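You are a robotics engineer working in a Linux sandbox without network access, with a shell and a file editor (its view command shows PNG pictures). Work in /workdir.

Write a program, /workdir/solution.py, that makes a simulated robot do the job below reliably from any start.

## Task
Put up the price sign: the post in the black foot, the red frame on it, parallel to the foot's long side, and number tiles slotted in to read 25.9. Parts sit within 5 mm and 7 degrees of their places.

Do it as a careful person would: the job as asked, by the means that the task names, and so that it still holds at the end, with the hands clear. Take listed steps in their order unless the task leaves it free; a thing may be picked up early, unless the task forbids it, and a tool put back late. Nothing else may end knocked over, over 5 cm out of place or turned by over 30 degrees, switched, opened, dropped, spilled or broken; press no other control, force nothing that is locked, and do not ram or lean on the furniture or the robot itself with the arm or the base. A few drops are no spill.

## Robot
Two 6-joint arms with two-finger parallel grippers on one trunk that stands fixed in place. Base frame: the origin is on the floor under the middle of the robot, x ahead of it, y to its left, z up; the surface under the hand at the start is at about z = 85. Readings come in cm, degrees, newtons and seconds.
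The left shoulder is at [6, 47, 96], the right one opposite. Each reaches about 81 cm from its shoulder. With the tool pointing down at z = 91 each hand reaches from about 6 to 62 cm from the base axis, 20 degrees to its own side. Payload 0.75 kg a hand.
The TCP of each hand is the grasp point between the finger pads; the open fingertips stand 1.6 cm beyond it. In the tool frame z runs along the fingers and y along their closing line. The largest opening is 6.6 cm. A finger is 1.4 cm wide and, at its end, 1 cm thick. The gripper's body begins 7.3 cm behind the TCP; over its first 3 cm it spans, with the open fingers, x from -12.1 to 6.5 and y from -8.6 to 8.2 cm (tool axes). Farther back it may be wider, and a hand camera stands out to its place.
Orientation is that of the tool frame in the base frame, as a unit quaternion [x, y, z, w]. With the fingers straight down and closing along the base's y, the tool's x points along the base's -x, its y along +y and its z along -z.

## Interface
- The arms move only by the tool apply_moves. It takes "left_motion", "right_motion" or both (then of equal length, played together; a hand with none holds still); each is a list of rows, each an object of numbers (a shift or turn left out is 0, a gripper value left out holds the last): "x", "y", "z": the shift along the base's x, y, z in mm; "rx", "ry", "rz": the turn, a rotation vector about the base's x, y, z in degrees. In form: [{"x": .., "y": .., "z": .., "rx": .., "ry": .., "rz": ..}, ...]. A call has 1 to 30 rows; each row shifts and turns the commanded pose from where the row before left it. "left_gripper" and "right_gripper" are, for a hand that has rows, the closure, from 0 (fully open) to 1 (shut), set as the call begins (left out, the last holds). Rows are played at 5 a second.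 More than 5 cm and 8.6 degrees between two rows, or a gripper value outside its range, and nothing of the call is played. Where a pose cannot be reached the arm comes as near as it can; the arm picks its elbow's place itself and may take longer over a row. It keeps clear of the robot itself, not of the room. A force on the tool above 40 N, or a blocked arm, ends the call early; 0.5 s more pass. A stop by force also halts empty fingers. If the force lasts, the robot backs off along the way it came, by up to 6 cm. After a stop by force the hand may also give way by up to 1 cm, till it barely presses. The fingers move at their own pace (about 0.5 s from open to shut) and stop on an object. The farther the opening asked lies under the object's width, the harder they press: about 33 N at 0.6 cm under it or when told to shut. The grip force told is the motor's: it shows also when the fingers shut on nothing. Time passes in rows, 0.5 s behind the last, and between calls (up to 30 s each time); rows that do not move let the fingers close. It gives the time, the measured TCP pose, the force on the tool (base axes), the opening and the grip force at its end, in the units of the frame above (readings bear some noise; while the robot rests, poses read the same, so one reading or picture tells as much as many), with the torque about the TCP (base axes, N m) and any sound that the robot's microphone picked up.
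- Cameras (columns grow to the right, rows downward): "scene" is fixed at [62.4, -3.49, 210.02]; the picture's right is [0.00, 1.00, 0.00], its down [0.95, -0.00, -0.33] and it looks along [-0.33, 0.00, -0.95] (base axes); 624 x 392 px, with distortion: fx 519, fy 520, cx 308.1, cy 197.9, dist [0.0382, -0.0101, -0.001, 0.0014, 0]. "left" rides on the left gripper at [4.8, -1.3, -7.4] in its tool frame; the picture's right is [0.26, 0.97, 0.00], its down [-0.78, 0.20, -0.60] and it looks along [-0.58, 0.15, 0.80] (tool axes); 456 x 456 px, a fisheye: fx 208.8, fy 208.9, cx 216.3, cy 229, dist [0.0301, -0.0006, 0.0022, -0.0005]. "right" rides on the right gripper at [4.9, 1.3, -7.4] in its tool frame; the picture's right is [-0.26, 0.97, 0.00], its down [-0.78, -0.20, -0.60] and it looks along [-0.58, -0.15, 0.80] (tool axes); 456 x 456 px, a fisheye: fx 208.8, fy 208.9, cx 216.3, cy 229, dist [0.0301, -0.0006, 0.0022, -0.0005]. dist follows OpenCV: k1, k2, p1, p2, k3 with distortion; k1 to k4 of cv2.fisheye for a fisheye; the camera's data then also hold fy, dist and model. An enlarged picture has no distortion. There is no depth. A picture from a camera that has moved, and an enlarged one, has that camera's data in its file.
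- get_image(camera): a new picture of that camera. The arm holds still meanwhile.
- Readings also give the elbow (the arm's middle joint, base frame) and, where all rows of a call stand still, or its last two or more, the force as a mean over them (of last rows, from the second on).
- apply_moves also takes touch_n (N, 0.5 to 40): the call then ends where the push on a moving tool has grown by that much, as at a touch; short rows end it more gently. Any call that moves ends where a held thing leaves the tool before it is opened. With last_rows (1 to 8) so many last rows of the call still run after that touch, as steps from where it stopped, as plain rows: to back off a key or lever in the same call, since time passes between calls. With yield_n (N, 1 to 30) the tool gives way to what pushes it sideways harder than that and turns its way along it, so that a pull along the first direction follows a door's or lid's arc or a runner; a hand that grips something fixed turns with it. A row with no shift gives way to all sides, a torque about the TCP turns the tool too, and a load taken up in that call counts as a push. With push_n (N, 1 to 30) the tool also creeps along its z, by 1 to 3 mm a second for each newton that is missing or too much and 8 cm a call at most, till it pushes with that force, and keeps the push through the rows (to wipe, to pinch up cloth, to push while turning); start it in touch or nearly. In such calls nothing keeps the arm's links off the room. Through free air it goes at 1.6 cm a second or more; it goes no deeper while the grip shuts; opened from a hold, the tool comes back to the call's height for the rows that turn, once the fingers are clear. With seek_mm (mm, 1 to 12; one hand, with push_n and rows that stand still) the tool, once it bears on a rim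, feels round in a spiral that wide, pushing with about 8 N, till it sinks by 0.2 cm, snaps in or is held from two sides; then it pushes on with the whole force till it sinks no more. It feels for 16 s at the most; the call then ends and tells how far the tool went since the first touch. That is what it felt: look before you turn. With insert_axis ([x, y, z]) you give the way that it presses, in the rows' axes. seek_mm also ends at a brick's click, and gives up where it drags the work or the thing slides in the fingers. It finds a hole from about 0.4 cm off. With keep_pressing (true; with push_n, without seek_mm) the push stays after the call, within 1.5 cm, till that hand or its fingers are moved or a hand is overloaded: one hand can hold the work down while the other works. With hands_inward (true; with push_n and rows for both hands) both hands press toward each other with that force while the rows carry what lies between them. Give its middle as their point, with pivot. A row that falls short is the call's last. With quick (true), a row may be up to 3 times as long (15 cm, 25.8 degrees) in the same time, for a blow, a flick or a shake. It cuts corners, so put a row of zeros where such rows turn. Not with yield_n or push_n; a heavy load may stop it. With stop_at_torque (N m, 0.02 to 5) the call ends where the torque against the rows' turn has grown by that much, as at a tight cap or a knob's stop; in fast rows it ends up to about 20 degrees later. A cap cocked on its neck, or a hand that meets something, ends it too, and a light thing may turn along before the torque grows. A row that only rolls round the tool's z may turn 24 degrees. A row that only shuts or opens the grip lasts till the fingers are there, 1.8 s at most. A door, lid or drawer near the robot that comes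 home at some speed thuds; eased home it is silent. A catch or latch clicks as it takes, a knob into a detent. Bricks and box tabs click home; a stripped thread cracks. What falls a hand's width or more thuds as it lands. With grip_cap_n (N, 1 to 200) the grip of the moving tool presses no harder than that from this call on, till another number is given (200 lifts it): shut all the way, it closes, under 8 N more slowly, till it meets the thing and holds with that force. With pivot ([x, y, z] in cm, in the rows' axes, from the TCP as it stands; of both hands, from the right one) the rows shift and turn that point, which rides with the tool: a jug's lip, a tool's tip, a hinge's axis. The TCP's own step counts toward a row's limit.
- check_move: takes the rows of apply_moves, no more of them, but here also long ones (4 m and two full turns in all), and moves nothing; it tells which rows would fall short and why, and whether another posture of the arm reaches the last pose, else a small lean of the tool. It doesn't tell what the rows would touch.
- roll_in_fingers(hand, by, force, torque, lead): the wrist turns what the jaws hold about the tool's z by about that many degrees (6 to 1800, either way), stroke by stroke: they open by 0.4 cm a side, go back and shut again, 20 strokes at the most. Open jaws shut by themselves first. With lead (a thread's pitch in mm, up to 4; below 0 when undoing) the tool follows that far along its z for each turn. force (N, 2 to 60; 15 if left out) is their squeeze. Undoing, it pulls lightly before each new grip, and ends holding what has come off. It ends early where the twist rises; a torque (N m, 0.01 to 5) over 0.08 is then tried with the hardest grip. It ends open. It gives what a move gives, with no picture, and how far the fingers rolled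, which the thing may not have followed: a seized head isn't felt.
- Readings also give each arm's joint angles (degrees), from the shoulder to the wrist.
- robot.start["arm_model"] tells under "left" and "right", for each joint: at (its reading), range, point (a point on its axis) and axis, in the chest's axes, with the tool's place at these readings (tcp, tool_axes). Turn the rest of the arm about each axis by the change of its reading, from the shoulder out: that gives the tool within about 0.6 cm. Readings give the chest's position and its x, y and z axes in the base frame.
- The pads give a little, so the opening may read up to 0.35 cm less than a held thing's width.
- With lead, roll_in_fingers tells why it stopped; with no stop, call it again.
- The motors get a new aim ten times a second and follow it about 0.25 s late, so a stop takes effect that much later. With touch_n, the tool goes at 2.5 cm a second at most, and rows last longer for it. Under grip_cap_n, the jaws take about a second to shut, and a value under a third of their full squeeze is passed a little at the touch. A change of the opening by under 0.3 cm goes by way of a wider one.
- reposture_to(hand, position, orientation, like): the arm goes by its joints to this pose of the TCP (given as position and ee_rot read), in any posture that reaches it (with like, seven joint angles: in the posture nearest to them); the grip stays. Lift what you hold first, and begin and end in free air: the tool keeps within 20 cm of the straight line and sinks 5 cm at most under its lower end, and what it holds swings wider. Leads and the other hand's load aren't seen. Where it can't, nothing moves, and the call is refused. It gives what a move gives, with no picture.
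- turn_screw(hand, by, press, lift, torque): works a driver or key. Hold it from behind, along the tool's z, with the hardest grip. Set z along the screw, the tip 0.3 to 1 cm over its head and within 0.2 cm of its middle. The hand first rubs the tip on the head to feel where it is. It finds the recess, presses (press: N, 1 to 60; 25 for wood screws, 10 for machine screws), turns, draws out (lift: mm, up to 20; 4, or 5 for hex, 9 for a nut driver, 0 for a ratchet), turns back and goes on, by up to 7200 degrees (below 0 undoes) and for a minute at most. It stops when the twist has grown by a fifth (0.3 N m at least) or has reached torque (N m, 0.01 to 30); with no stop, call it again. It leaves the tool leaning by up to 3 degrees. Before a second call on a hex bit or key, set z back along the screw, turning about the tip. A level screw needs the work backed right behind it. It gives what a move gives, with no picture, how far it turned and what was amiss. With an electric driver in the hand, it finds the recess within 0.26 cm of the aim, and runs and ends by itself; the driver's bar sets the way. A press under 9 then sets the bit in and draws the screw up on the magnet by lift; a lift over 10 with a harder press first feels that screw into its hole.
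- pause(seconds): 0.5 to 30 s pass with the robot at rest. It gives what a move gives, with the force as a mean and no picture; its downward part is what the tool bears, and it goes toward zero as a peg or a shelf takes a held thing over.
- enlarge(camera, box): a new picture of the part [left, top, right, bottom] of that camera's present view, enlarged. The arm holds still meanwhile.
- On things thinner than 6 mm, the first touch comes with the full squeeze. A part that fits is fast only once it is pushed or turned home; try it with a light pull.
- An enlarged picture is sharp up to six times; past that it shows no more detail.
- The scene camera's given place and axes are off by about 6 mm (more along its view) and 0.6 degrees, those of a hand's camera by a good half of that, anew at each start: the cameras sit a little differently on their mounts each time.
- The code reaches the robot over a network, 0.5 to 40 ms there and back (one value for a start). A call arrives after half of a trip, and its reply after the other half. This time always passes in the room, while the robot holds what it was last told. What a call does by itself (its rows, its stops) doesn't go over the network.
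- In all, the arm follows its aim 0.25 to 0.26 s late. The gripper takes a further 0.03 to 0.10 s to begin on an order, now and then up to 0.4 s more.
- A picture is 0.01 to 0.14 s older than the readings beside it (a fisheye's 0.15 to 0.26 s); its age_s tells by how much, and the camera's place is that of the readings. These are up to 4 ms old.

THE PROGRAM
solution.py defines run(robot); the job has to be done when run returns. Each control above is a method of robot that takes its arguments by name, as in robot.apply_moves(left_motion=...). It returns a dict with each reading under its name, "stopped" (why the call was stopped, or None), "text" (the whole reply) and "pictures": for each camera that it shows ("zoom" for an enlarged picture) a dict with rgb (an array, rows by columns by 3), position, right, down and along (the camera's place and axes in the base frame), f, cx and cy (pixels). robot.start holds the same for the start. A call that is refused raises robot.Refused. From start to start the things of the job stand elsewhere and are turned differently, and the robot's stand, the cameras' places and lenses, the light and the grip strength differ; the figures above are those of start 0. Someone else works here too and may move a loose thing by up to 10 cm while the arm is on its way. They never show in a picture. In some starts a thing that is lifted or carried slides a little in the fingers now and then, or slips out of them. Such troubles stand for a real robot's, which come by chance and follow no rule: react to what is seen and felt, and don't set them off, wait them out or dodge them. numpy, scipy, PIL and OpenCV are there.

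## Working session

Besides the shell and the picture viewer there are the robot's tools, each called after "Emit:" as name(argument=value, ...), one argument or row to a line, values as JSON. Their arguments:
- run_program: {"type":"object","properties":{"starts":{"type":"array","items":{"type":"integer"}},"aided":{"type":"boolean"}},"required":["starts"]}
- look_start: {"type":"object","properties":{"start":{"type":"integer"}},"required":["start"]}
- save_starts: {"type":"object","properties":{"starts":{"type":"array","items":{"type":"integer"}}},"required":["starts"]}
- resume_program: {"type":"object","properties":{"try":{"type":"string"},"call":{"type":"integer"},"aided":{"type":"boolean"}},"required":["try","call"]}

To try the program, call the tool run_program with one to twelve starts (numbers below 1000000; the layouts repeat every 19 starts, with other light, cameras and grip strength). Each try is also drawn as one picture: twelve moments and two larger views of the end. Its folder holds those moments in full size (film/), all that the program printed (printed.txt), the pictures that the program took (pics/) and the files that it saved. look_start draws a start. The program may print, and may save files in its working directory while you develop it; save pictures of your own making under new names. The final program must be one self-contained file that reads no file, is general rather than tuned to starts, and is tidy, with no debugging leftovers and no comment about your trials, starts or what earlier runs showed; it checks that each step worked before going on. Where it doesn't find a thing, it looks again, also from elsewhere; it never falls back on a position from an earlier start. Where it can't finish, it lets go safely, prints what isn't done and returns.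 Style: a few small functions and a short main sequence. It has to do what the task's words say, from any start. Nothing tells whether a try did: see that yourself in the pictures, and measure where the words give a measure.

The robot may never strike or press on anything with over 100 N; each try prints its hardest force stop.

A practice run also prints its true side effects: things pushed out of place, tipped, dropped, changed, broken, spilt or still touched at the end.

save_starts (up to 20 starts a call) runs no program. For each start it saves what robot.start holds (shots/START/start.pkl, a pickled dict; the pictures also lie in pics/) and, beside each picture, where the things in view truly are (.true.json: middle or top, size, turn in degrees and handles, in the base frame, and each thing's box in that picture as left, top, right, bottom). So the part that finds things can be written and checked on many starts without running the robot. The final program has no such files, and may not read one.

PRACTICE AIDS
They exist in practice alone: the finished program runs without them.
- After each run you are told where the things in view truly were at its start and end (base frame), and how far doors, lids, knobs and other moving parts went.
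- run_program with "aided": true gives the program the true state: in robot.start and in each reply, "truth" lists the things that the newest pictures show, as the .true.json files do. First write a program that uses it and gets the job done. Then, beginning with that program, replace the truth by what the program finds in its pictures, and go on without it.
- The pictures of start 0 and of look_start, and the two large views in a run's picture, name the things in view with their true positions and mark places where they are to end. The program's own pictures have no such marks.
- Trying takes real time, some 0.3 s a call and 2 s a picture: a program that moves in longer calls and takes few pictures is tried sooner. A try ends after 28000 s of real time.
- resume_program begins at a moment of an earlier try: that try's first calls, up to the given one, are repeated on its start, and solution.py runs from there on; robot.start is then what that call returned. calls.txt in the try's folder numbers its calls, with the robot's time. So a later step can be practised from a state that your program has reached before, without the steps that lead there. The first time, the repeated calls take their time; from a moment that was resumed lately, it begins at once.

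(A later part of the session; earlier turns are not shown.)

```bash
cd /workdir && cat src/a_*.py src/b_*.py
```

```text
import itertools

import cv2
import numpy as np
from scipy.linalg import block_diag
from scipy.spatial import ConvexHull
from scipy.spatial.transform import Rotation


# ---------------------------------------------------------------- poses (4 x 4 matrices, cm and degrees)

def shift(x=0.0, y=0.0, z=0.0):
    pose = np.eye(4)
    pose[:3, 3] = x, y, z
    return pose


def turn(x=0.0, y=0.0, z=0.0):
    """The pose of a rotation vector."""
    pose = np.eye(4)
    pose[:3, :3] = cv2.Rodrigues(np.radians([x, y, z]))[0]
    return pose


def from_vector(vector):
    return shift(*vector[:3]) @ turn(*vector[3:])


def to_vector(pose):
    return np.r_[pose[:3, 3], Rotation.from_matrix(pose[:3, :3]).as_rotvec(degrees=True)]


def inverse(pose):
    return np.linalg.inv(pose)


def apply(pose, points):
    return np.asarray(points, float) @ pose[:3, :3].T + pose[:3, 3]


def wrap(angle):
    return (angle + 180.0) % 360.0 - 180.0


def bearing(vector):
    return np.degrees(np.arctan2(vector[1], vector[0]))


def yaw_of(pose):
    return bearing(pose[:3, 0])


def unit(vectors):
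    return vectors / (np.linalg.norm(vectors, axis=-1, keepdims=True) + 1e-12)


# ---------------------------------------------------------------- shapes

class Shape:
    """A union of convex solids, with its faces' planes and with points along its edges.

    colour is the way in which the logarithm of its red, green and blue differs from what lies round it.
    The rough solids take up room and hide things, but their edges are not looked for.
    """

    def __init__(self, solids, colour, rough=(), creases=True):
        self.colour, self.creases = np.array(colour, float), creases
        self.solids = [np.array(corners, float) for corners in [*solids, *rough]]
        self.corners = np.vstack(self.solids)
        self.planes = np.tile([0.0, 0.0, 1.0, -1e3], (len(self.solids), 12, 1))
        samples, first = [], 0
        for index, corners in enumerate(self.solids):
            planes = ConvexHull(corners).equations
            planes = planes[np.unique(planes.round(4) + 0.0, axis=0, return_index=True)[1]]
            self.planes[index, :len(planes)] = planes
            on = np.abs(corners @ planes[:, :3].T + planes[:, 3]) < 1e-3
            for a, b in itertools.combinations(range(len(corners)), 2):
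                length = np.linalg.norm(corners[a] - corners[b])
                if index < len(solids) and (on[a] & on[b]).sum() >= 2 and length > 0.05:
                    count = int(np.ceil(length / 0.15))
                    samples += [(first + a, first + b, (k + 0.5) / count) for k in range(count)]
            first += len(corners)
        self.a, self.b, self.share = (np.array(column) for column in zip(*samples))
        span = self.corners[self.b] - self.corners[self.a]
        self.points = self.corners[self.a] + self.share[:, None] * span
        self.tangents = unit(span)


def block(x, y, z, bevel=(0, 0, 0, 0), rise=0.0):
    """A box over the ranges x, y, z; over the last rise its four sides lean in by bevel."""
    corners = list(itertools.product(x, y, (z[0], z[1] - rise)))
    if rise:
        corners += itertools.product((x[0] + bevel[0], x[1] - bevel[1]), (y[0] + bevel[2], y[1] - bevel[3]), [z[1]])
    return corners


def socket(x, y, inner, outer, z, mouth, rise):
    """Four walls round a hole at x, y (half sizes inner and outer) that widens by mouth over the last rise."""
    rings = [(inner, z[0]), (outer, z[0]), (inner, z[1] - rise), (np.add(inner, mouth), z[1]), (outer, z[1])]
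    signs = [(1, 1), (-1, 1), (-1, -1), (1, -1), (1, 1)]
    return [[(x + sx * half[0], y + sy * half[1], height) for half, height in rings for sx, sy in signs[k:k + 2]]
            for k in range(4)]


class Body:
    """A shape (or a bare frame of reference) that rides on its parent; home, if set, is its likeliest pose."""

    def __init__(self, name, shape=None, parent=None, pose=None, home=None):
        self.name, self.shape, self.parent, self.home = name, shape, parent, home
        self.pose = np.eye(4) if pose is None else pose

    @property
    def world(self):
        return self.pose if self.parent is None else self.parent.world @ self.pose

    @property
    def root(self):
        return self if self.parent is None else self.parent.root

    def ride_on(self, parent):
        self.pose = self.world if parent is None else inverse(parent.world) @ self.world
        self.parent = parent

    def rides_on(self, bodies):
        return self in bodies or (self.parent is not None and self.parent.rides_on(bodies))


def poses_of(bodies):
    return {body: (body.parent, body.pose, body.home) for body in bodies}


def restore(poses):
    for body, state in poses.items():
        body.parent, body.pose, body.home = state


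def corners_of(bodies, margin=0.0):
    corners = np.vstack([apply(body.world, body.shape.corners) for body in bodies])
    return around(corners, margin)


def around(points, margin):
    return (np.atleast_2d(points)[:, None] + margin * np.vstack([np.eye(3), -np.eye(3)])).reshape(-1, 3)


# ---------------------------------------------------------------- the parts (origin under the middle, front towards -y)

BENCH = 85.0
RED, YELLOW, DARK, PLAIN = (1, -1, 0), (0, 1, -1), (-1 / 3, -1 / 3, -1 / 3), (0, 0, 0)
SLOTS = (-3.3, 1.11, 6.21)
POCKETS = [(x, y) for y in (-2.8, 2.8) for x in (-4.3, 1.9, 8.1)]
POST_POCKET = (-9.9, 0.0)


def frame_solids():
    """The bar, the back, and the ribs and front lips between the slots."""
    solids = [block((-8.8, 8.8), (-1.19, 1.19), (0, 3)),
              block((-8.8, 8.8), (0.235, 0.6), (3, 7.7), (0, 0, 0.19, 0), 0.3)]
    ribs, lips = ([-8.8, *(x + end * half for x in SLOTS for end in (-1, 1)), 8.8] for half in (2.04, 1.74))
    for k in range(4):
        solids.append(block(ribs[2 * k:2 * k + 2], (-0.235, 0.235), (3, 7.39),
                            (0.13 * (k > 0), 0.13 * (k < 3), 0, 0), 0.17))
        solids.append(block(lips[2 * k:2 * k + 2], (-0.55, -0.235), (3, 7.39), (0, 0, 0, 0.14), 0.2))
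    return solids


def holder_solids():
    """The plate and the pockets of the tiles and of the post."""
    pockets = [(x, y, 2.5, 0.76) for x, y in POCKETS] + [(*POST_POCKET, 1.38, 1.38)]
    return [block((-11.85, 11.85), (-4.6, 4.6), (0.12, 0.6))] + [
        block((x - a, x + a), (y - b, y + b), (0.6, 2.4)) for x, y, a, b in pockets]


def finger_solid(start, end):
    """The stretch of a finger between two distances from its tip; its pad lies at y = 0."""
    return [(side * x, y, 1.6 - d) for d in (start, end) for side in (-1, 1)
            for x, y in ((0.5 + 0.302 * d, 0.072 * d), (0.475 + 0.194 * d, 0.09 + 0.46 * d))]


FOOT = Shape([block((-6.43, 6.43), (-4.93, 4.93), (0.8, 1.15)),
              *socket(0, 0, (0.88, 0.88), (1.355, 1.355), (1.15, 3.8), 0.475, 0.48)], DARK,
             rough=[block((-6.43, 6.43), (-4.93, 4.93), (0, 0.8))])
POST = Shape([block((-0.8, 0.8), (-0.8, 0.8), (0, 11), (0.15,) * 4, 0.15)], PLAIN)
FRAME = Shape(frame_solids(), RED)
TILE = Shape([block((-2, 2), (-0.2, 0.2), (0, 6.6))], YELLOW)
HOLDER = Shape(holder_solids(), PLAIN)
FINGER = Shape([finger_solid(0, 4)], DARK, creases=False,
               rough=[finger_solid(4, 6), block((-3.2, 3.2), (0.4, 2.5), (-7.3, -4.4))])
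PALM = Shape([block((-12.1, 3.5), (-8.6, 8.6), (-12, -7.3)), block((3, 6.8), (-3.6, 3.6), (-11, -6.4)),
              block((-4.5, 4.5), (-4.5, 4.5), (-24, -12))], DARK)


def gap_between(one, other):
    """About how far two bodies are apart (below 0 where they overlap)."""
    gap = np.inf
    for a, b in ((one, other), (other, one)):
        points = apply(inverse(b.world) @ a.world, np.vstack([a.shape.corners, a.shape.points[::3]]))
        outside = np.maximum(b.shape.corners.min(axis=0) - points, points - b.shape.corners.max(axis=0)).max(axis=1)
        near = points[outside < outside.min() + 4]
        if outside.min() > 6:
            return outside.min()
        planes = b.shape.planes
        gap = min(gap, (planes[..., :3] @ near.T + planes[..., 3:]).max(axis=1).min())
    return gap
```

```bash
cd /workdir && cat src/c_*.py src/d_*.py
```

```text
# ---------------------------------------------------------------- fitting shapes to pictures

class Picture:
    """A picture with its lens; camera is the Body whose axes are the picture's right, down and along."""

    def __init__(self, data, camera):
        self.data, self.camera = data, camera
        self.rgb = np.asarray(data["rgb"])
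        self.size = np.array(self.rgb.shape[1::-1])
        self.focal = np.array([data["f"], data.get("fy", data["f"])])
        self.centre = np.array([data["cx"], data["cy"]])

    def project(self, points):
        """Pixels of points that are given in the camera's axes."""
        model, k = self.data.get("model"), self.data.get("dist")
        if model == "fisheye":
            angle = np.arctan2(np.hypot(points[:, 0], points[:, 1]), points[:, 2])
            flat = unit(points[:, :2]) * (angle * np.polyval([*k[::-1], 1], angle ** 2))[:, None]
        else:
            flat = points[:, :2] / np.maximum(points[:, 2:], 1e-3)
            if model == "radial":
                r2 = np.minimum((flat ** 2).sum(axis=1, keepdims=True), 2.0)
                skew = np.array([k[3], k[2]])
                flat = flat * (np.polyval([k[4], k[1], k[0], 1], r2) + 2 * (flat @ skew)[:, None]) + r2 * skew
        return flat * self.focal + self.centre

    def pixels(self, world_points):
        return self.project(apply(inverse(self.camera.world), np.atleast_2d(world_points)))

    def shows(self, pixels, margin=2):
        inside = ((pixels > margin) & (pixels < self.size - 1 - margin)).all(axis=1)
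        if self.data.get("model") == "fisheye":
            inside &= np.linalg.norm(pixels - self.centre, axis=1) < 1.08 * self.focal[0] - margin
        return inside

    def shades(self, pixels, blur=0.0):
        """The logarithm of the colour at an array (rows, columns, 2) of pixels."""
        image = self.rgb.astype(np.float32)
        image = cv2.GaussianBlur(image, (0, 0), blur) if blur > 0.5 else image
        pixels = pixels.astype(np.float32)
        return np.log(8 + cv2.remap(image, pixels[..., 0], pixels[..., 1], cv2.INTER_LINEAR,
                                    borderMode=cv2.BORDER_REPLICATE))


def cast(camera, bodies, rays):
    """Distance, body number (-1 for none) and face normal where rays from the camera first hit."""
    depth, which, normal = np.full(len(rays), np.inf), np.full(len(rays), -1), np.zeros((len(rays), 3))
    for number, body in enumerate(bodies):
        seen_from = inverse(body.world) @ camera.world
        eye, local = seen_from[:3, 3], rays @ seen_from[:3, :3].T
        for corners, planes in zip(body.shape.solids, body.shape.planes):
            middle = corners.mean(axis=0)
            near = np.flatnonzero(((middle - eye) ** 2).sum() - (local @ (middle - eye)) ** 2
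                                  < ((corners - middle) ** 2).sum(axis=1).max())
            slope = local[near] @ planes[:, :3].T + 1e-12
            reach = -(planes[:, :3] @ eye + planes[:, 3]) / slope
            entries = np.where(slope < 0, reach, -np.inf)
            entry = entries.max(axis=1)
            hit = (entry > 0) & (entry < np.where(slope > 0, reach, np.inf).min(axis=1)) & (entry < depth[near])
            depth[near[hit]], which[near[hit]] = entry[hit], number
            normal[near[hit]] = planes[entries[hit].argmax(axis=1), :3]
    return depth, which, normal


class Edges:
    """The edge points of some bodies that a picture should show, given all bodies that may hide them."""

    def __init__(self, picture, bodies, hiding):
        self.picture, self.bodies = picture, bodies
        view = inverse(picture.camera.world)
        parts = [self.candidates(number, view @ body.world) for number, body in enumerate(bodies)]
        owner, index, points, tangents = (np.concatenate(column) for column in zip(*parts))
        across = unit(np.cross(points, tangents))
        distance = np.linalg.norm(points, axis=1)
        rays, aside = unit(points), across * 0.7 / picture.focal[0]
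        everything = bodies + [body for body in hiding if body not in bodies]
        depth, which, normal = (np.split(column, 3) for column in
                                cast(picture.camera, everything, unit(np.vstack([rays, rays - aside, rays + aside]))))
        crease = (normal[1] * normal[2]).sum(axis=1) < 0.95
        gap = np.abs(np.minimum(depth[1], 1e3) - np.minimum(depth[2], 1e3)) > 0.5
        inner = (crease | gap) & np.array([body.shape.creases for body in bodies])[owner]
        keep = ((depth[0] > distance - 0.03) & ((which[1] == owner) | (which[2] == owner))
                & ((which[1] != which[2]) | inner))
        colours = np.array([body.shape.colour for body in everything] + [np.zeros(3)])
        self.owner, self.index = owner[keep], index[keep]
        self.contrast = (colours[which[2]] - colours[which[1]])[keep]
        self.outline = (which[1] != which[2])[keep]
        points, tangents, across = points[keep], tangents[keep], across[keep]
        self.start = picture.project(points)
        self.along = unit(picture.project(points + 0.01 * tangents) - self.start)
        self.normal = self.along[:, ::-1] * [-1, 1]
        self.normal *= np.sign(((picture.project(points + 0.01 * across) - self.start) * self.normal)
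                               .sum(axis=1, keepdims=True))

    def candidates(self, number, pose):
        """A body's edge points within the picture, thinned to about one in six pixels of each edge."""
        shape = self.bodies[number].shape
        points = apply(pose, shape.points)
        pixels = self.picture.project(points)
        index = np.flatnonzero(self.picture.shows(pixels) & (points[:, 2] > 1))
        cell = (pixels[index] // 6) @ [1, 200] + 4e4 * (shape.a[index] * 1e3 + shape.b[index])
        index = index[np.unique(cell, return_index=True)[1]]
        return np.full(len(index), number), index, points[index], shape.tangents[index] @ pose[:3, :3].T

    def offsets(self):
        """How far the edges have moved along their normals since they were sampled, in pixels."""
        view, points = inverse(self.picture.camera.world), np.zeros((len(self.owner), 3))
        for number, body in enumerate(self.bodies):
            own = self.owner == number
            points[own] = apply(view @ body.world, body.shape.points[self.index[own]])
        return ((self.picture.project(points) - self.start) * self.normal).sum(axis=1)

    def evidence(self, step):
        """For each point, how much the picture looks like its edge at the offsets step * STEPS, 0 to 1."""
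        if not len(self.owner):
            return np.zeros((0, len(STEPS)))
        reach = step * np.arange(STEPS[0] - 2, STEPS[-1] + 3)
        line = self.start[:, None] + reach[:, None] * self.normal[:, None]
        shades = np.mean([self.picture.shades(line + k * self.along[:, None], 0.6 * step) for k in (-2, 0, 2)], axis=0)
        change = (shades[:, 4:] + shades[:, 3:-1] - shades[:, 1:-3] - shades[:, :-4]) / 2
        known = np.abs(self.contrast).sum(axis=1) > 0
        signed = np.maximum((change * self.contrast[:, None]).sum(axis=2), 0)
        plain = np.linalg.norm(change, axis=2) * np.where(self.outline | (step < 1), 1.0, 0.3)[:, None]
        strength = np.where(known[:, None], signed, plain)
        visible = self.picture.shows(line[:, 2:-2].reshape(-1, 2), step).reshape(strength.shape)
        return visible * strength / (strength + 0.25)


STEPS = np.arange(-16, 17)


def nearest_peaks(evidence, expected, width):
    """The place (in steps) and strength of each row's best peak near its expected place."""
    inner = evidence[:, 1:-1]
    peak = (inner > evidence[:, :-2]) & (inner >= evidence[:, 2:])
    best = 1 + (peak * inner ** 2 * np.exp(-0.5 * ((STEPS[1:-1] - expected[:, None]) / width) ** 2)).argmax(axis=1)
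    rows = np.arange(len(best))
    before, top, after = (evidence[rows, best + k] for k in (-1, 0, 1))
    fraction = np.clip(0.5 * (after - before) / (2 * top - before - after + 1e-9), -0.5, 0.5)
    return STEPS[best] + fraction, top * peak[rows, best - 1]


def best_guess(evidence, slopes, trials=3000):
    """The change (in units of the priors) that lays most edges on evidence, by narrowing random search."""
    random, centre = np.random.default_rng(0), np.zeros(slopes.shape[1])
    rows = random.permutation(len(slopes))[:400]
    table = np.pad(evidence[rows] ** 2, ((0, 0), (1, 1)))
    for spread in (1.3, 0.5, 0.2):
        guesses = np.vstack([centre, centre + spread * random.normal(size=(trials, len(centre)))])
        columns = np.clip(np.rint(guesses @ slopes[rows].T).astype(int) - STEPS[0] + 1, 0, table.shape[1] - 1)
        score = table[np.arange(len(rows)), columns].mean(axis=1) - 0.002 * (guesses ** 2).sum(axis=1)
        centre = guesses[score.argmax()]
    return centre


def fit(pictures, bodies, free, hiding=(), search=True):
    """Move the free bodies till the edges of the given bodies lie on those in the pictures.

    free maps a body to the uncertainty of its pose in its own axes: a covariance, or six spreads (0 for what is fixed).
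    """
    anchors = {body: body.pose if body.home is None else body.home for body in free}
    basis = block_diag(*(np.linalg.cholesky(doubt) if np.ndim(doubt) == 2 else np.diag(doubt) for doubt in free.values()))
    basis = basis[:, basis.any(axis=0)]

    def place(state):
        for body, part in zip(free, (basis @ state).reshape(-1, 6)):
            body.pose = anchors[body] @ from_vector(part)

    size = basis.shape[1]
    state = np.linalg.pinv(basis) @ np.concatenate([to_vector(inverse(anchors[body]) @ body.pose) for body in free])
    step = None
    place(state)
    for level in range(6):
        edges = [Edges(picture, bodies, hiding) for picture in pictures]
        slopes = []
        for nudge in 0.01 * np.eye(size):
            place(state + nudge)
            slopes.append(np.concatenate([edge.offsets() for edge in edges]) / 0.01)
        slopes = np.array(slopes).T
        moving = np.linalg.norm(slopes, axis=1) > 1e-3
        if moving.sum() < 10:
            break
        slopes = slopes[moving]
        last = step is not None and step <= 0.5
        if step is None:
            step = np.clip(np.linalg.norm(slopes, axis=1).mean() / 5, 0.5, 9) if search else 1.5
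        else:
            step = max(step / 2.5, 0.5)
        evidence, slopes = np.vstack([edge.evidence(step) for edge in edges])[moving], slopes / step
        change = best_guess(evidence, slopes) if search and level == 0 else np.zeros(size)
        for width in (3.0, 2.5, 2.0, 2.0):
            expected = slopes @ change
            found, strength = nearest_peaks(evidence, expected, width)
            weight = 0.5 * strength ** 2 / (1 + ((found - expected) / (0.6 * width)) ** 2) ** 2
            change = np.linalg.solve((slopes.T * weight) @ slopes + np.eye(size),
                                     (slopes.T * weight) @ found - state)
        state = state + change
        place(state)
        if last:
            break
    place(state)


def agreement(pictures, bodies, hiding=()):
    """The share of the bodies' outlines that the pictures show where they are thought to be."""
    hits = []
    for picture in pictures:
        edges = Edges(picture, bodies, hiding)
        step = max(0.6, 0.04 * picture.focal[0] / np.linalg.norm((bodies[0].world - picture.camera.world)[:3, 3]))
        found, strength = nearest_peaks(edges.evidence(step), np.zeros(len(edges.owner)), 3.0)
        hits += list(((np.abs(found) < 2.5) & (strength > 0.2))[edges.outline])
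    return sum(hits) / max(len(hits), 20)


# ---------------------------------------------------------------- the arms

UPPER_ARM, FOREARM, WRIST_TO_TCP, FULL_OPENING = 30.58, 30.0, 20.0, 6.6
LIMITS = np.array([[-170, -80, 14, -171, 5, -171], [170, 79, 160, 171, 123, 171]])
FRICTION = np.array([0.3, 0.65, 0.4, 0.2, 0.25, 0.3])  # degrees by which friction holds each joint back
ERRORS = np.array([1.2, 0.6, 0.6, 3.5, 2, 2.5] + [0.7, 0.7, 0.3] + [0.2, 0.2, 0.3, 0.4, 0.4, 0.4])  # joints, base, tool
SCATTER = np.array([0.3, 0.3, 0.3, 0.6, 0.6, 0.6])  # what those errors leave unexplained
EASE = (1, 0.8, 0.6, 0.42, 0.28, 0.17, 0.09, 0.04, 0.01, 0, 0)
TRAVEL_HEIGHT = 107.5


class Trouble(Exception):
    """A step did not work."""


def tool(heading, tilt):
    """Fingers down, raised by tilt towards the heading; the camera is on the side that they point away from."""
    return turn(z=heading) @ turn(y=180 - tilt)


def forward(joints):
    """The tool's pose from the shoulder, for swing, lean and elbow, then the wrist's roll, bend and spin."""
    swing, lean, elbow, roll, bend, spin = joints
    return (turn(z=swing) @ turn(y=lean) @ shift(z=UPPER_ARM) @ turn(y=elbow) @ shift(z=FOREARM)
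            @ turn(z=roll) @ turn(y=bend) @ turn(z=spin) @ shift(z=WRIST_TO_TCP))


def wrist_of(poses):
    return poses[..., :3, 3] - WRIST_TO_TCP * poses[..., :3, 2]


def backward(poses):
    """The joint angles for one or many tool poses from the shoulder."""
    x, y, z = wrist_of(poses).T
    elbow = np.arccos(np.clip((x * x + y * y + z * z - UPPER_ARM ** 2 - FOREARM ** 2) / (2 * UPPER_ARM * FOREARM), -1, 1))
    lean = np.arctan2(np.hypot(x, y), z) - np.arctan2(FOREARM * np.sin(elbow), UPPER_ARM + FOREARM * np.cos(elbow))
    swing = np.arctan2(y, x)
    m = Rotation.from_euler("ZY", np.stack([swing, lean + elbow], -1)).inv().as_matrix() @ poses[..., :3, :3]
    return np.degrees(np.stack([swing, lean, elbow, np.arctan2(m[..., 1, 2], m[..., 0, 2]),
                                np.arccos(np.clip(m[..., 2, 2], -1, 1)), np.arctan2(m[..., 2, 1], -m[..., 2, 0])], -1))


def finger_poses(opening):
    return [shift(x=0.3) @ turn(z=angle) @ shift(y=max(opening, 0.0) / 2) for angle in (0, 180)]


def misfit(pose, goal):
    """How far a pose is from a goal, in cm; height counts less, and a degree as 0.05 cm."""
    return np.linalg.norm(np.r_[(pose - goal)[:3, 3] * [1, 1, 0.3], 0.05 * to_vector(inverse(goal) @ pose)[3:]])


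def camera_pose(data):
    pose = shift(*data["position"])
    pose[:3, :3] = Rotation.from_matrix(np.array([data["right"], data["down"], data["along"]]).T).as_matrix()
    return pose


def zoom_box(picture, points):
    """The box of a whole picture whose enlargement shows the points."""
    local = apply(inverse(picture.camera.world), points)
    flat = np.clip(local[:, :2] / np.maximum(local[:, 2:], 0.1), -1.7, 1.7)
    half = max(np.ptp(flat, axis=0).max() / 2, picture.size[0] / picture.focal[0] / 12)
    middle = (flat.min(axis=0) + flat.max(axis=0)) / 2
    pixels = picture.project(np.array([[*(middle + half * np.array(signs)), 1]
                                       for signs in itertools.product((-1, 1), (-1, 1))]))
    low = np.clip([pixels[:2, 0].max(), pixels[::2, 1].max()], 0, picture.size - 30)
    high = np.clip([pixels[2:, 0].min(), pixels[1::2, 1].min()], low + 30, picture.size)
    return [int(value) for value in (*low, *high)]


class Camera(Body):
    """A camera whose place, on its parent, can be corrected by fitting."""

    def __init__(self, robot, name, parent=None):
        super().__init__(name, pose=camera_pose(robot.start["pictures"][name]))
        self.ride_on(parent)
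        self.robot, self.first = robot, Picture(robot.start["pictures"][name], self)

    def whole(self):
        return Picture(self.robot.get_image(camera=self.name)["pictures"][self.name], self)

    def zoom(self, points):
        return Picture(self.robot.enlarge(camera=self.name, box=zoom_box(self.first, points))["pictures"]["zoom"], self)


class Arm:
    """An arm that learns the errors of its readings.

    model is the tool as the joints and the learnt errors give it, hand is the tool as the camera last found it,
    and grip carries what is held.
    """

    def __init__(self, robot, side):
        self.robot, self.side = robot, side
        self.shoulder = shift(6, 47 if side == "left" else -47, 96)
        self.errors, self.covariance = np.zeros(len(ERRORS)), np.diag(ERRORS ** 2)
        self.model = Body("model")
        self.hand = Body("hand", PALM, self.model, home=np.eye(4))
        self.grip = Body("grip", None, self.hand)
        self.fingers = [Body("finger", FINGER, self.hand) for _ in range(2)]
        self.bodies, self.held = [self.hand, *self.fingers], None
        self.read(robot.start)
        self.aims, self.way = self.joints, np.zeros(6)
        self.camera = Camera(robot, side, self.hand)

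    def read(self, reply):
        pose = shift(*reply[self.side + "_position"])
        pose[:3, :3] = Rotation.from_quat(reply[self.side + "_ee_rot"]).as_matrix()
        self.joints, self.opening = backward(inverse(self.shoulder) @ pose), reply[self.side + "_gripper_width"]
        self.model.pose = self.pose_at(self.joints, self.errors)
        for finger, finger_pose in zip(self.fingers, finger_poses(self.opening)):
            finger.pose = finger_pose

    def pose_at(self, joints, errors):
        return shift(*errors[6:9]) @ self.shoulder @ forward(joints + errors[:6]) @ from_vector(errors[9:])

    def from_shoulder(self, poses):
        return (inverse(shift(*self.errors[6:9]) @ self.shoulder) @ np.asarray(poses)
                @ inverse(from_vector(self.errors[9:]) @ self.hand.pose))

    def joints_for(self, poses):
        return backward(self.from_shoulder(poses)) - self.errors[:6]

    def slopes(self):
        """How the hand moves, in its own axes, with each of the errors."""
        return np.array([to_vector(inverse(self.model.pose) @ self.pose_at(self.joints, self.errors + nudge)) / 0.01
                         for nudge in 0.01 * np.eye(len(ERRORS))]).T

    def doubt(self):
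        """The covariance of the hand's pose, in its own axes."""
        slopes = self.slopes()
        return slopes @ self.covariance @ slopes.T + np.diag(SCATTER ** 2)

    def learn(self):
        """Put what the camera has found, if it has looked, down to the errors (a Kalman step)."""
        miss, slopes = to_vector(self.hand.pose), self.slopes()
        if miss.any():
            gain = self.covariance @ slopes.T @ inverse(self.doubt())
            self.errors = self.errors + gain @ miss
            self.covariance = self.covariance - gain @ slopes @ self.covariance
            self.model.pose, self.hand.pose = self.pose_at(self.joints, self.errors), np.eye(4)

    def strain(self, poses):
        """0 for hand poses that are easy, 1 at the edge of what the arm does well."""
        span = np.linalg.norm(wrist_of(self.from_shoulder(poses)), axis=-1)
        swing, lean, _, roll, bend, spin = self.joints_for(poses).T
        return np.max([0 * span, (span - 50) / 9, (32 - span) / 10, (lean - 60) / 17, (35 - bend) / 20,
                       (bend - 100) / 20, (np.abs(roll) - 110) / 55, (np.abs(spin) - 130) / 35,
                       (np.abs(swing) - 75) / 20], axis=0)

    def play(self, path, stride=4.0):
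        """Lead the joints' aims along a path and let the arm come to rest."""
        rows = []
        for aims in np.clip(path, *LIMITS):
            start, end = forward(self.aims), forward(aims)
            step = np.r_[(end - start)[:3, 3], to_vector(end @ inverse(start))[3:]]
            count = int(max(np.linalg.norm(step[:3]) / stride, np.linalg.norm(step[3:]) / 8)) + 1
            rows += [dict(zip(("x", "y", "z", "rx", "ry", "rz"), (step * [10, 10, 10, 1, 1, 1] / count).tolist()))] * count
            self.aims, self.way = aims, np.clip(self.way + wrap(aims - self.aims) / FRICTION, -1, 1)
        rows += [{"x": 0.0}] * 2
        for first in range(0, len(rows), 30):
            reply = self.robot.apply_moves(**{self.side + "_motion": rows[first:first + 30]})
            self.read(reply)
            if reply["stopped"] or "out of reach" in reply["text"]:
                self.aims = self.joints
                raise Trouble(f"the {self.side} arm stopped: {reply['stopped'] or 'out of reach'}")

    def rest(self):
        self.read(self.robot.pause(seconds=0.5))

    def set_opening(self, opening):
        closure = float(np.clip(1 - opening / FULL_OPENING, 0, 1))
        self.read(self.robot.apply_moves(**{self.side + "_motion": [{"x": 0.0}] * 3, self.side + "_gripper": closure}))

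    def raised(self, joints):
        """The joint angles that lift hand and load clear of everything, drawn in as far as the reach asks."""
        corners = apply(inverse(self.hand.world), corners_of(self.bodies + ([self.held] if self.held else [])))
        for _ in range(2):
            pose = self.pose_at(joints, self.errors) @ self.hand.pose
            pose = shift(z=max(0.0, TRAVEL_HEIGHT - apply(pose, corners)[:, 2].min())) @ pose
            wrist = wrist_of(self.from_shoulder(pose))
            excess = max(0.0, np.hypot(*wrist[:2]) - np.sqrt(max(58.5 ** 2 - wrist[2] ** 2, 400)))
            change = wrap(self.joints_for(shift(*(-excess * unit(wrist[:2]))) @ pose) - joints)
            joints = np.clip(joints + change, LIMITS[0] + 2, LIMITS[1] - 2)
        return joints

    def travel(self, goal):
        """Bring the hand to the goal by a way that leads over everything."""
        self.learn()
        start, end = self.raised(self.joints), self.raised(self.joints_for(goal))
        way = np.linspace(start, end, int(np.abs(end - start).max() / 5) + 2)
        self.play([*map(self.raised, way), self.joints_for(goal)])

    def lead(self, way):
        """By how much the joints' aims have to lead them once they move the given way."""
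        return wrap(self.aims - self.joints) + (way - self.way) * FRICTION

    def come_down(self, goal, rise=1.0, within=0.2, tries=8):
        """Come down on a goal nearby from rise above it, again and again till it is met.

        Each joint takes a run-up the same way, so friction holds it back alike and a miss can be added to its aim.
        """
        path = self.joints_for([shift(z=rise * part) @ goal for part in EASE])
        way = np.where(wrap(path[-1] - path[0]) < 0, -1, 1)
        run_up = [path[0] - part * way * (2 * FRICTION + 0.4) for part in (1, 1, 0.6, 0.3)]
        lead = self.lead(way)
        for _ in range(tries):
            self.lift(max(0.0, goal[2, 3] + rise - self.hand.world[2, 3]), stride=1.0)
            self.play(np.vstack([run_up, path]) + lead, stride=2.0)
            if misfit(self.hand.world, goal) < within:
                break
            if (self.hand.world - goal)[2, 3] > 1.5:
                raise Trouble(f"something is in the way of the {self.side} hand")
            lead += 0.8 * wrap(path[-1] - self.joints)

    def follow(self, poses):
        """Lead the hand from where it is through the poses; joints that turn back first take up their friction."""
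        path = self.joints_for([self.hand.world, *poses])
        change = wrap(path[:3][-1] - path[0])
        self.play(path + self.lead(np.where(np.abs(change) > 0.1, np.sign(change), self.way)))

    def lift(self, height, stride=0.5):
        """Move the hand straight up, or down."""
        count = int(np.ceil(abs(height) / stride))
        if count:
            self.follow([shift(z=height * (k + 1) / count) @ self.hand.world for k in range(count)])

    def ease(self, lag):
        """Raise the aims by as much as they lie below a hand that is held up, so that it no longer presses."""
        self.play([backward(shift(z=max(lag, 0.0)) @ forward(self.aims))])
```

```bash
cd /workdir && cat src/e_*.py src/f_*.py
```

```text
# ---------------------------------------------------------------- finding parts on the bench

CELL = 0.4
AREA = np.stack(np.meshgrid(np.arange(10, 80, CELL), np.arange(-60, 55, CELL), indexing="ij"), -1)


def from_above(picture, height):
    """The logarithmic colours of the AREA's cells, for things of that height."""
    pixels = picture.pixels(np.c_[AREA.reshape(-1, 2), np.full(AREA[..., 0].size, BENCH + height)])
    return picture.shades(pixels.reshape(AREA.shape))


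def bare_patch(picture, corners):
    """The least and the greatest x and y between which the bench is bare round the parts' corners."""
    low, high, shades = corners[:, :2].min(axis=0), corners[:, :2].max(axis=0), from_above(picture, 0)
    warmth, light, among = shades[..., 0] - shades[..., 2], shades.sum(axis=2), (AREA > low) & (AREA < high)
    bright = among.all(axis=2) & (light > np.median(light[among.all(axis=2)]))
    covered = np.abs(warmth - np.median(warmth[bright])) > 0.13
    for axis, places in enumerate((AREA[:, 0, 0], AREA[0, :, 1])):
        blocked = places[np.average(covered, axis=1 - axis, weights=among[..., 1 - axis]) > 0.25]
        low[axis] = max(blocked[blocked < low[axis] - 1.5], default=low[axis])
        high[axis] = min(blocked[blocked > high[axis] + 3 * axis], default=high[axis])
    return low, high


def likeness(shades, colour):
    """How much logarithmic colours look red, yellow or black beside those of the bench, 0 to 1."""
    light = shades.sum(axis=-1)
    red, green, blue = np.moveaxis(shades - np.median(shades[light > np.median(light)], axis=0), -1, 0)
    if np.allclose(colour, RED):
        return np.clip((red - green - 0.2) / 0.4, 0, 1)
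    if np.allclose(colour, YELLOW):
        return np.clip((2.5 * green - 1.5 * red - blue) / 0.6, 0, 1)
    return np.clip((blue - 2 * red - 0.3) / 0.6, 0, 1) * (red - green < 0.2)


def likely_pose(picture, root, bodies):
    """The best place on the bench for root, by the colours of the bodies that it carries."""
    layers = []
    for shape in (FOOT, FRAME, TILE):
        corners = np.array([apply(inverse(root.world) @ body.world, shape.corners)
                            for body in bodies if body.shape is shape])
        if len(corners):
            height = corners[..., 2].min() + {FOOT: 1.0, FRAME: 3.5, TILE: 5.0}[shape]
            layer = likeness(from_above(picture, height), shape.colour)
            layers.append((cv2.GaussianBlur(layer, (0, 0), 0.8), corners))
    yaws = np.arange(0, 360, 4)
    scores = np.zeros((len(yaws), *AREA.shape[:2]))
    for score, yaw in zip(scores, yaws):
        for layer, corners in layers:
            inside = np.zeros((81, 81), np.uint8)
            for outline in np.rint(apply(turn(z=yaw), corners)[..., 1::-1] / CELL + 40).astype(np.int32):
                cv2.fillConvexPoly(inside, cv2.convexHull(outline), 1)
            ring = (cv2.distanceTransform(1 - inside, cv2.DIST_L2, 3) < 2 / CELL) & (inside == 0)
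            score += cv2.filter2D(layer, -1, inside / inside.sum() - ring / ring.sum())
    turned, row, column = np.unravel_index(scores.argmax(), scores.shape)
    return shift(*AREA[row, column], BENCH) @ turn(z=yaws[turned])


DIGITS = {"2": "00 3c 7e 66 66 66 0e 0c 1c 38 30 70 7e 7e",  # rows of eight dots
          "5": "00 7e 7e 60 60 7e 6e 06 06 66 66 7e 7e 3c",
          "9": "00 3c 7e 66 66 66 76 7e 36 06 66 76 7e 3c"}


def front_patch(picture, body, x, y, z, size):
    """The logarithmic colours on a rectangle of a body's front, as seen from the front."""
    xs, zs = np.meshgrid(np.linspace(*x, size[0]), np.linspace(*z[::-1], size[1]))
    pixels = picture.pixels(apply(body.world, np.c_[xs.ravel(), np.full(xs.size, y), zs.ravel()]))
    return picture.shades(pixels.reshape(*xs.shape, 2))


def resemblance(picture, tile, digit):
    """How well the front of a tile matches a digit, up to 1."""
    dots = np.unpackbits(np.frombuffer(bytes.fromhex(DIGITS[digit]), np.uint8)).reshape(-1, 8)
    pattern = cv2.resize(dots.astype(np.float32), (25, 42))
    ink = -front_patch(picture, tile, (-1.5, 1.5), -0.2, (1.8, 6.5), (31, 48))[..., :2].mean(axis=2)
    return cv2.matchTemplate(ink, pattern, cv2.TM_CCOEFF_NORMED).max()


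def yen_share(picture, frame):
    """The share of yellow on the frame's panel for the currency sign."""
    red, green, blue = np.moveaxis(front_patch(picture, frame, (-8.4, -5.6), -0.55, (3.4, 7.2), (20, 28)), -1, 0)
    return np.mean((green - blue > 0.45) & (red - green < 0.45))


# ---------------------------------------------------------------- what is known of the bench, and looking at it

SLIP = [0.4, 0.015, 0.4, 0.6, 4, 0.5]  # how far a held part may have moved in the fingers
PLAY = {POST: [0, 0, 0, 1.1, 1.1, 0], FRAME: [0, 0, 0, 1, 1, 2.5]}  # and how far a part may lean in its seat


class Bench:
    def __init__(self, robot):
        self.arms, self.scene = [Arm(robot, "left"), Arm(robot, "right")], Camera(robot, "scene")
        self.foot, self.frame, self.holder = Body("foot", FOOT), Body("frame", FRAME), Body("holder", HOLDER)
        self.post = Body("post", POST, self.holder, shift(*POST_POCKET, 0.6))
        self.tiles = [Body("tile", TILE, self.holder, shift(x, y, 0.6)) for x, y in POCKETS]
        self.parts = [self.foot, self.frame, self.holder, self.post, *self.tiles]
        self.bodies = self.parts + self.arms[0].bodies + self.arms[1].bodies
        self.bare, self.digits, self.facing = None, [], None

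    def on(self, *bases):
        return [part for part in self.parts if part.rides_on(bases)]

    def in_place(self, part):
        return part.root is self.foot and part.home is not None

    def loose(self, base):
        """The play of the parts on a base; the post stands upright till it bears the frame."""
        return {part: PLAY[part.shape] for part in (self.post, self.frame) if self.post.root is self.frame.root is base}

    def other(self, arm):
        return self.arms[arm is self.arms[0]]


def calibrate(arm):
    """Find how the hand's camera sits, by the open fingers before two backgrounds."""
    camera = arm.camera
    pictures = [camera.first, camera.whole(), camera.zoom(around(apply(arm.hand.world, [[0.3, -4, 0], [0.3, 4, 0]]), 1.8))]
    brightest = np.maximum(pictures[0].rgb, pictures[1].rgb)
    outlines = Picture({**camera.first.data, "rgb": np.maximum(brightest, 0.3 * np.percentile(brightest, 90))}, camera)
    fit([outlines], arm.fingers, {camera: [0.3, 0.3, 0.3, 0.35, 0.35, 0.35]})
    fit(pictures, arm.fingers, {camera: [0.1, 0.1, 0.1, 0.2, 0.2, 0.2]}, search=False)


def park(arm):
    goal = shift(25, arm.shoulder[1, 3], 115) @ tool(0, 0)
    if misfit(arm.hand.world, goal) > 4:
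        arm.travel(goal)


def survey(bench):
    """With the arms aside, find holder, foot and frame in the scene camera's pictures."""
    for arm in bench.arms:
        park(arm)
    whole = bench.scene.whole()
    for root in (bench.holder, bench.foot, bench.frame):
        if root.parent is None:
            bodies, last = bench.on(root), root.pose
            guess = root.pose = likely_pose(whole, root, bodies)
            close, found = [bench.scene.zoom(corners_of(bodies, 3))], []
            for pose in (guess, guess @ shift(x=3.8 * (root is bench.holder)) @ turn(z=180)):
                if not bench.bare or abs(yaw_of(inverse(last) @ pose)) <= 90:
                    root.pose = pose
                    fit(close, bodies, {root: [1, 1, 0, 0, 0, 4], bench.scene: [0, 0, 1, 0, 0, 0]}, bench.parts)
                    found.append((agreement(close, [root], bench.parts), root.pose))
            share, root.pose = max(found, key=lambda pair: pair[0])
            if share < 0.35:
                root.pose = last
                raise Trouble(f"the {root.name} is not found")
    bench.bare = bench.bare or bare_patch(whole, corners_of(bench.parts))


def locate(bench, arm, base):
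    """Correct the arm's hand by a whole picture of the base and what lies round it."""
    picture, bodies = arm.camera.whole(), bench.on(base)
    free = {arm.hand: arm.doubt(), **bench.loose(base)}
    standing = [part for part in bench.parts if part.root in bench.parts]
    expected, found = poses_of(free), []
    for start in [np.zeros(6), *np.random.default_rng(0).multivariate_normal(np.zeros(6), free[arm.hand], 4)]:
        restore(expected)
        arm.hand.pose = arm.hand.pose @ from_vector(start)
        fit([picture], standing, free, bench.bodies)
        fit([picture], bodies, free, bench.bodies, search=False)
        found.append((agreement([picture], bodies, bench.bodies), poses_of(free)))
        if found[-1][0] > 0.8:
            break
    share, poses = max(found, key=lambda pair: pair[0])
    restore(poses if share > 0.5 else expected)
    if share <= 0.5:
        raise Trouble(f"the {base.name} is not where it was")
    return picture


def look(bench, arm, base, focus):
    """Locate the hand, then refine it by a close picture of the focus, which is returned."""
    arm.rest()
    pictures = [locate(bench, arm, base), arm.camera.zoom(focus)]
    fit(pictures, bench.on(base), {arm.hand: arm.doubt(), **bench.loose(base)}, bench.bodies, search=False)
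    return pictures[-1]


def look_at_load(bench, arm, seat):
    """Find with both hands' cameras how the held part lies to its seat."""
    watcher, part, base = bench.other(arm), arm.held, bench.on(seat.root)
    arm.rest()
    pictures = [locate(bench, watcher, seat.root), arm.camera.whole()]
    hand, grip = {arm.hand: arm.doubt()}, {arm.grip: SLIP}
    expected, found = poses_of([arm.hand, arm.grip]), []
    for steps in ([(pictures, [*base, part, *arm.fingers], hand)],
                  [(pictures, [*base, *arm.fingers], hand), (pictures, [part], grip)],
                  [(pictures[1:], [part], grip), (pictures, [*base, part, *arm.fingers], hand)]):
        restore(expected)
        for step in steps:
            fit(*step, bench.bodies)
        fit(pictures, [*base, part], hand | grip, bench.bodies, search=False)
        found.append((min(agreement(pictures, bodies, bench.bodies) for bodies in (base, [part])), poses_of(expected)))
        if found[-1][0] > 0.75:
            break
    restore(max(found, key=lambda pair: pair[0])[1])
    focus = np.vstack([around(apply(seat.world, [0, 0, seat.depth]), 3.5), corners_of([part], 0.5)])
    pictures += [watcher.camera.zoom(focus), arm.camera.zoom(focus)]
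    fit(pictures, [*base, part], hand | grip | {watcher.hand: watcher.doubt()} | bench.loose(seat.root), bench.bodies,
        search=False)
    return pictures
```

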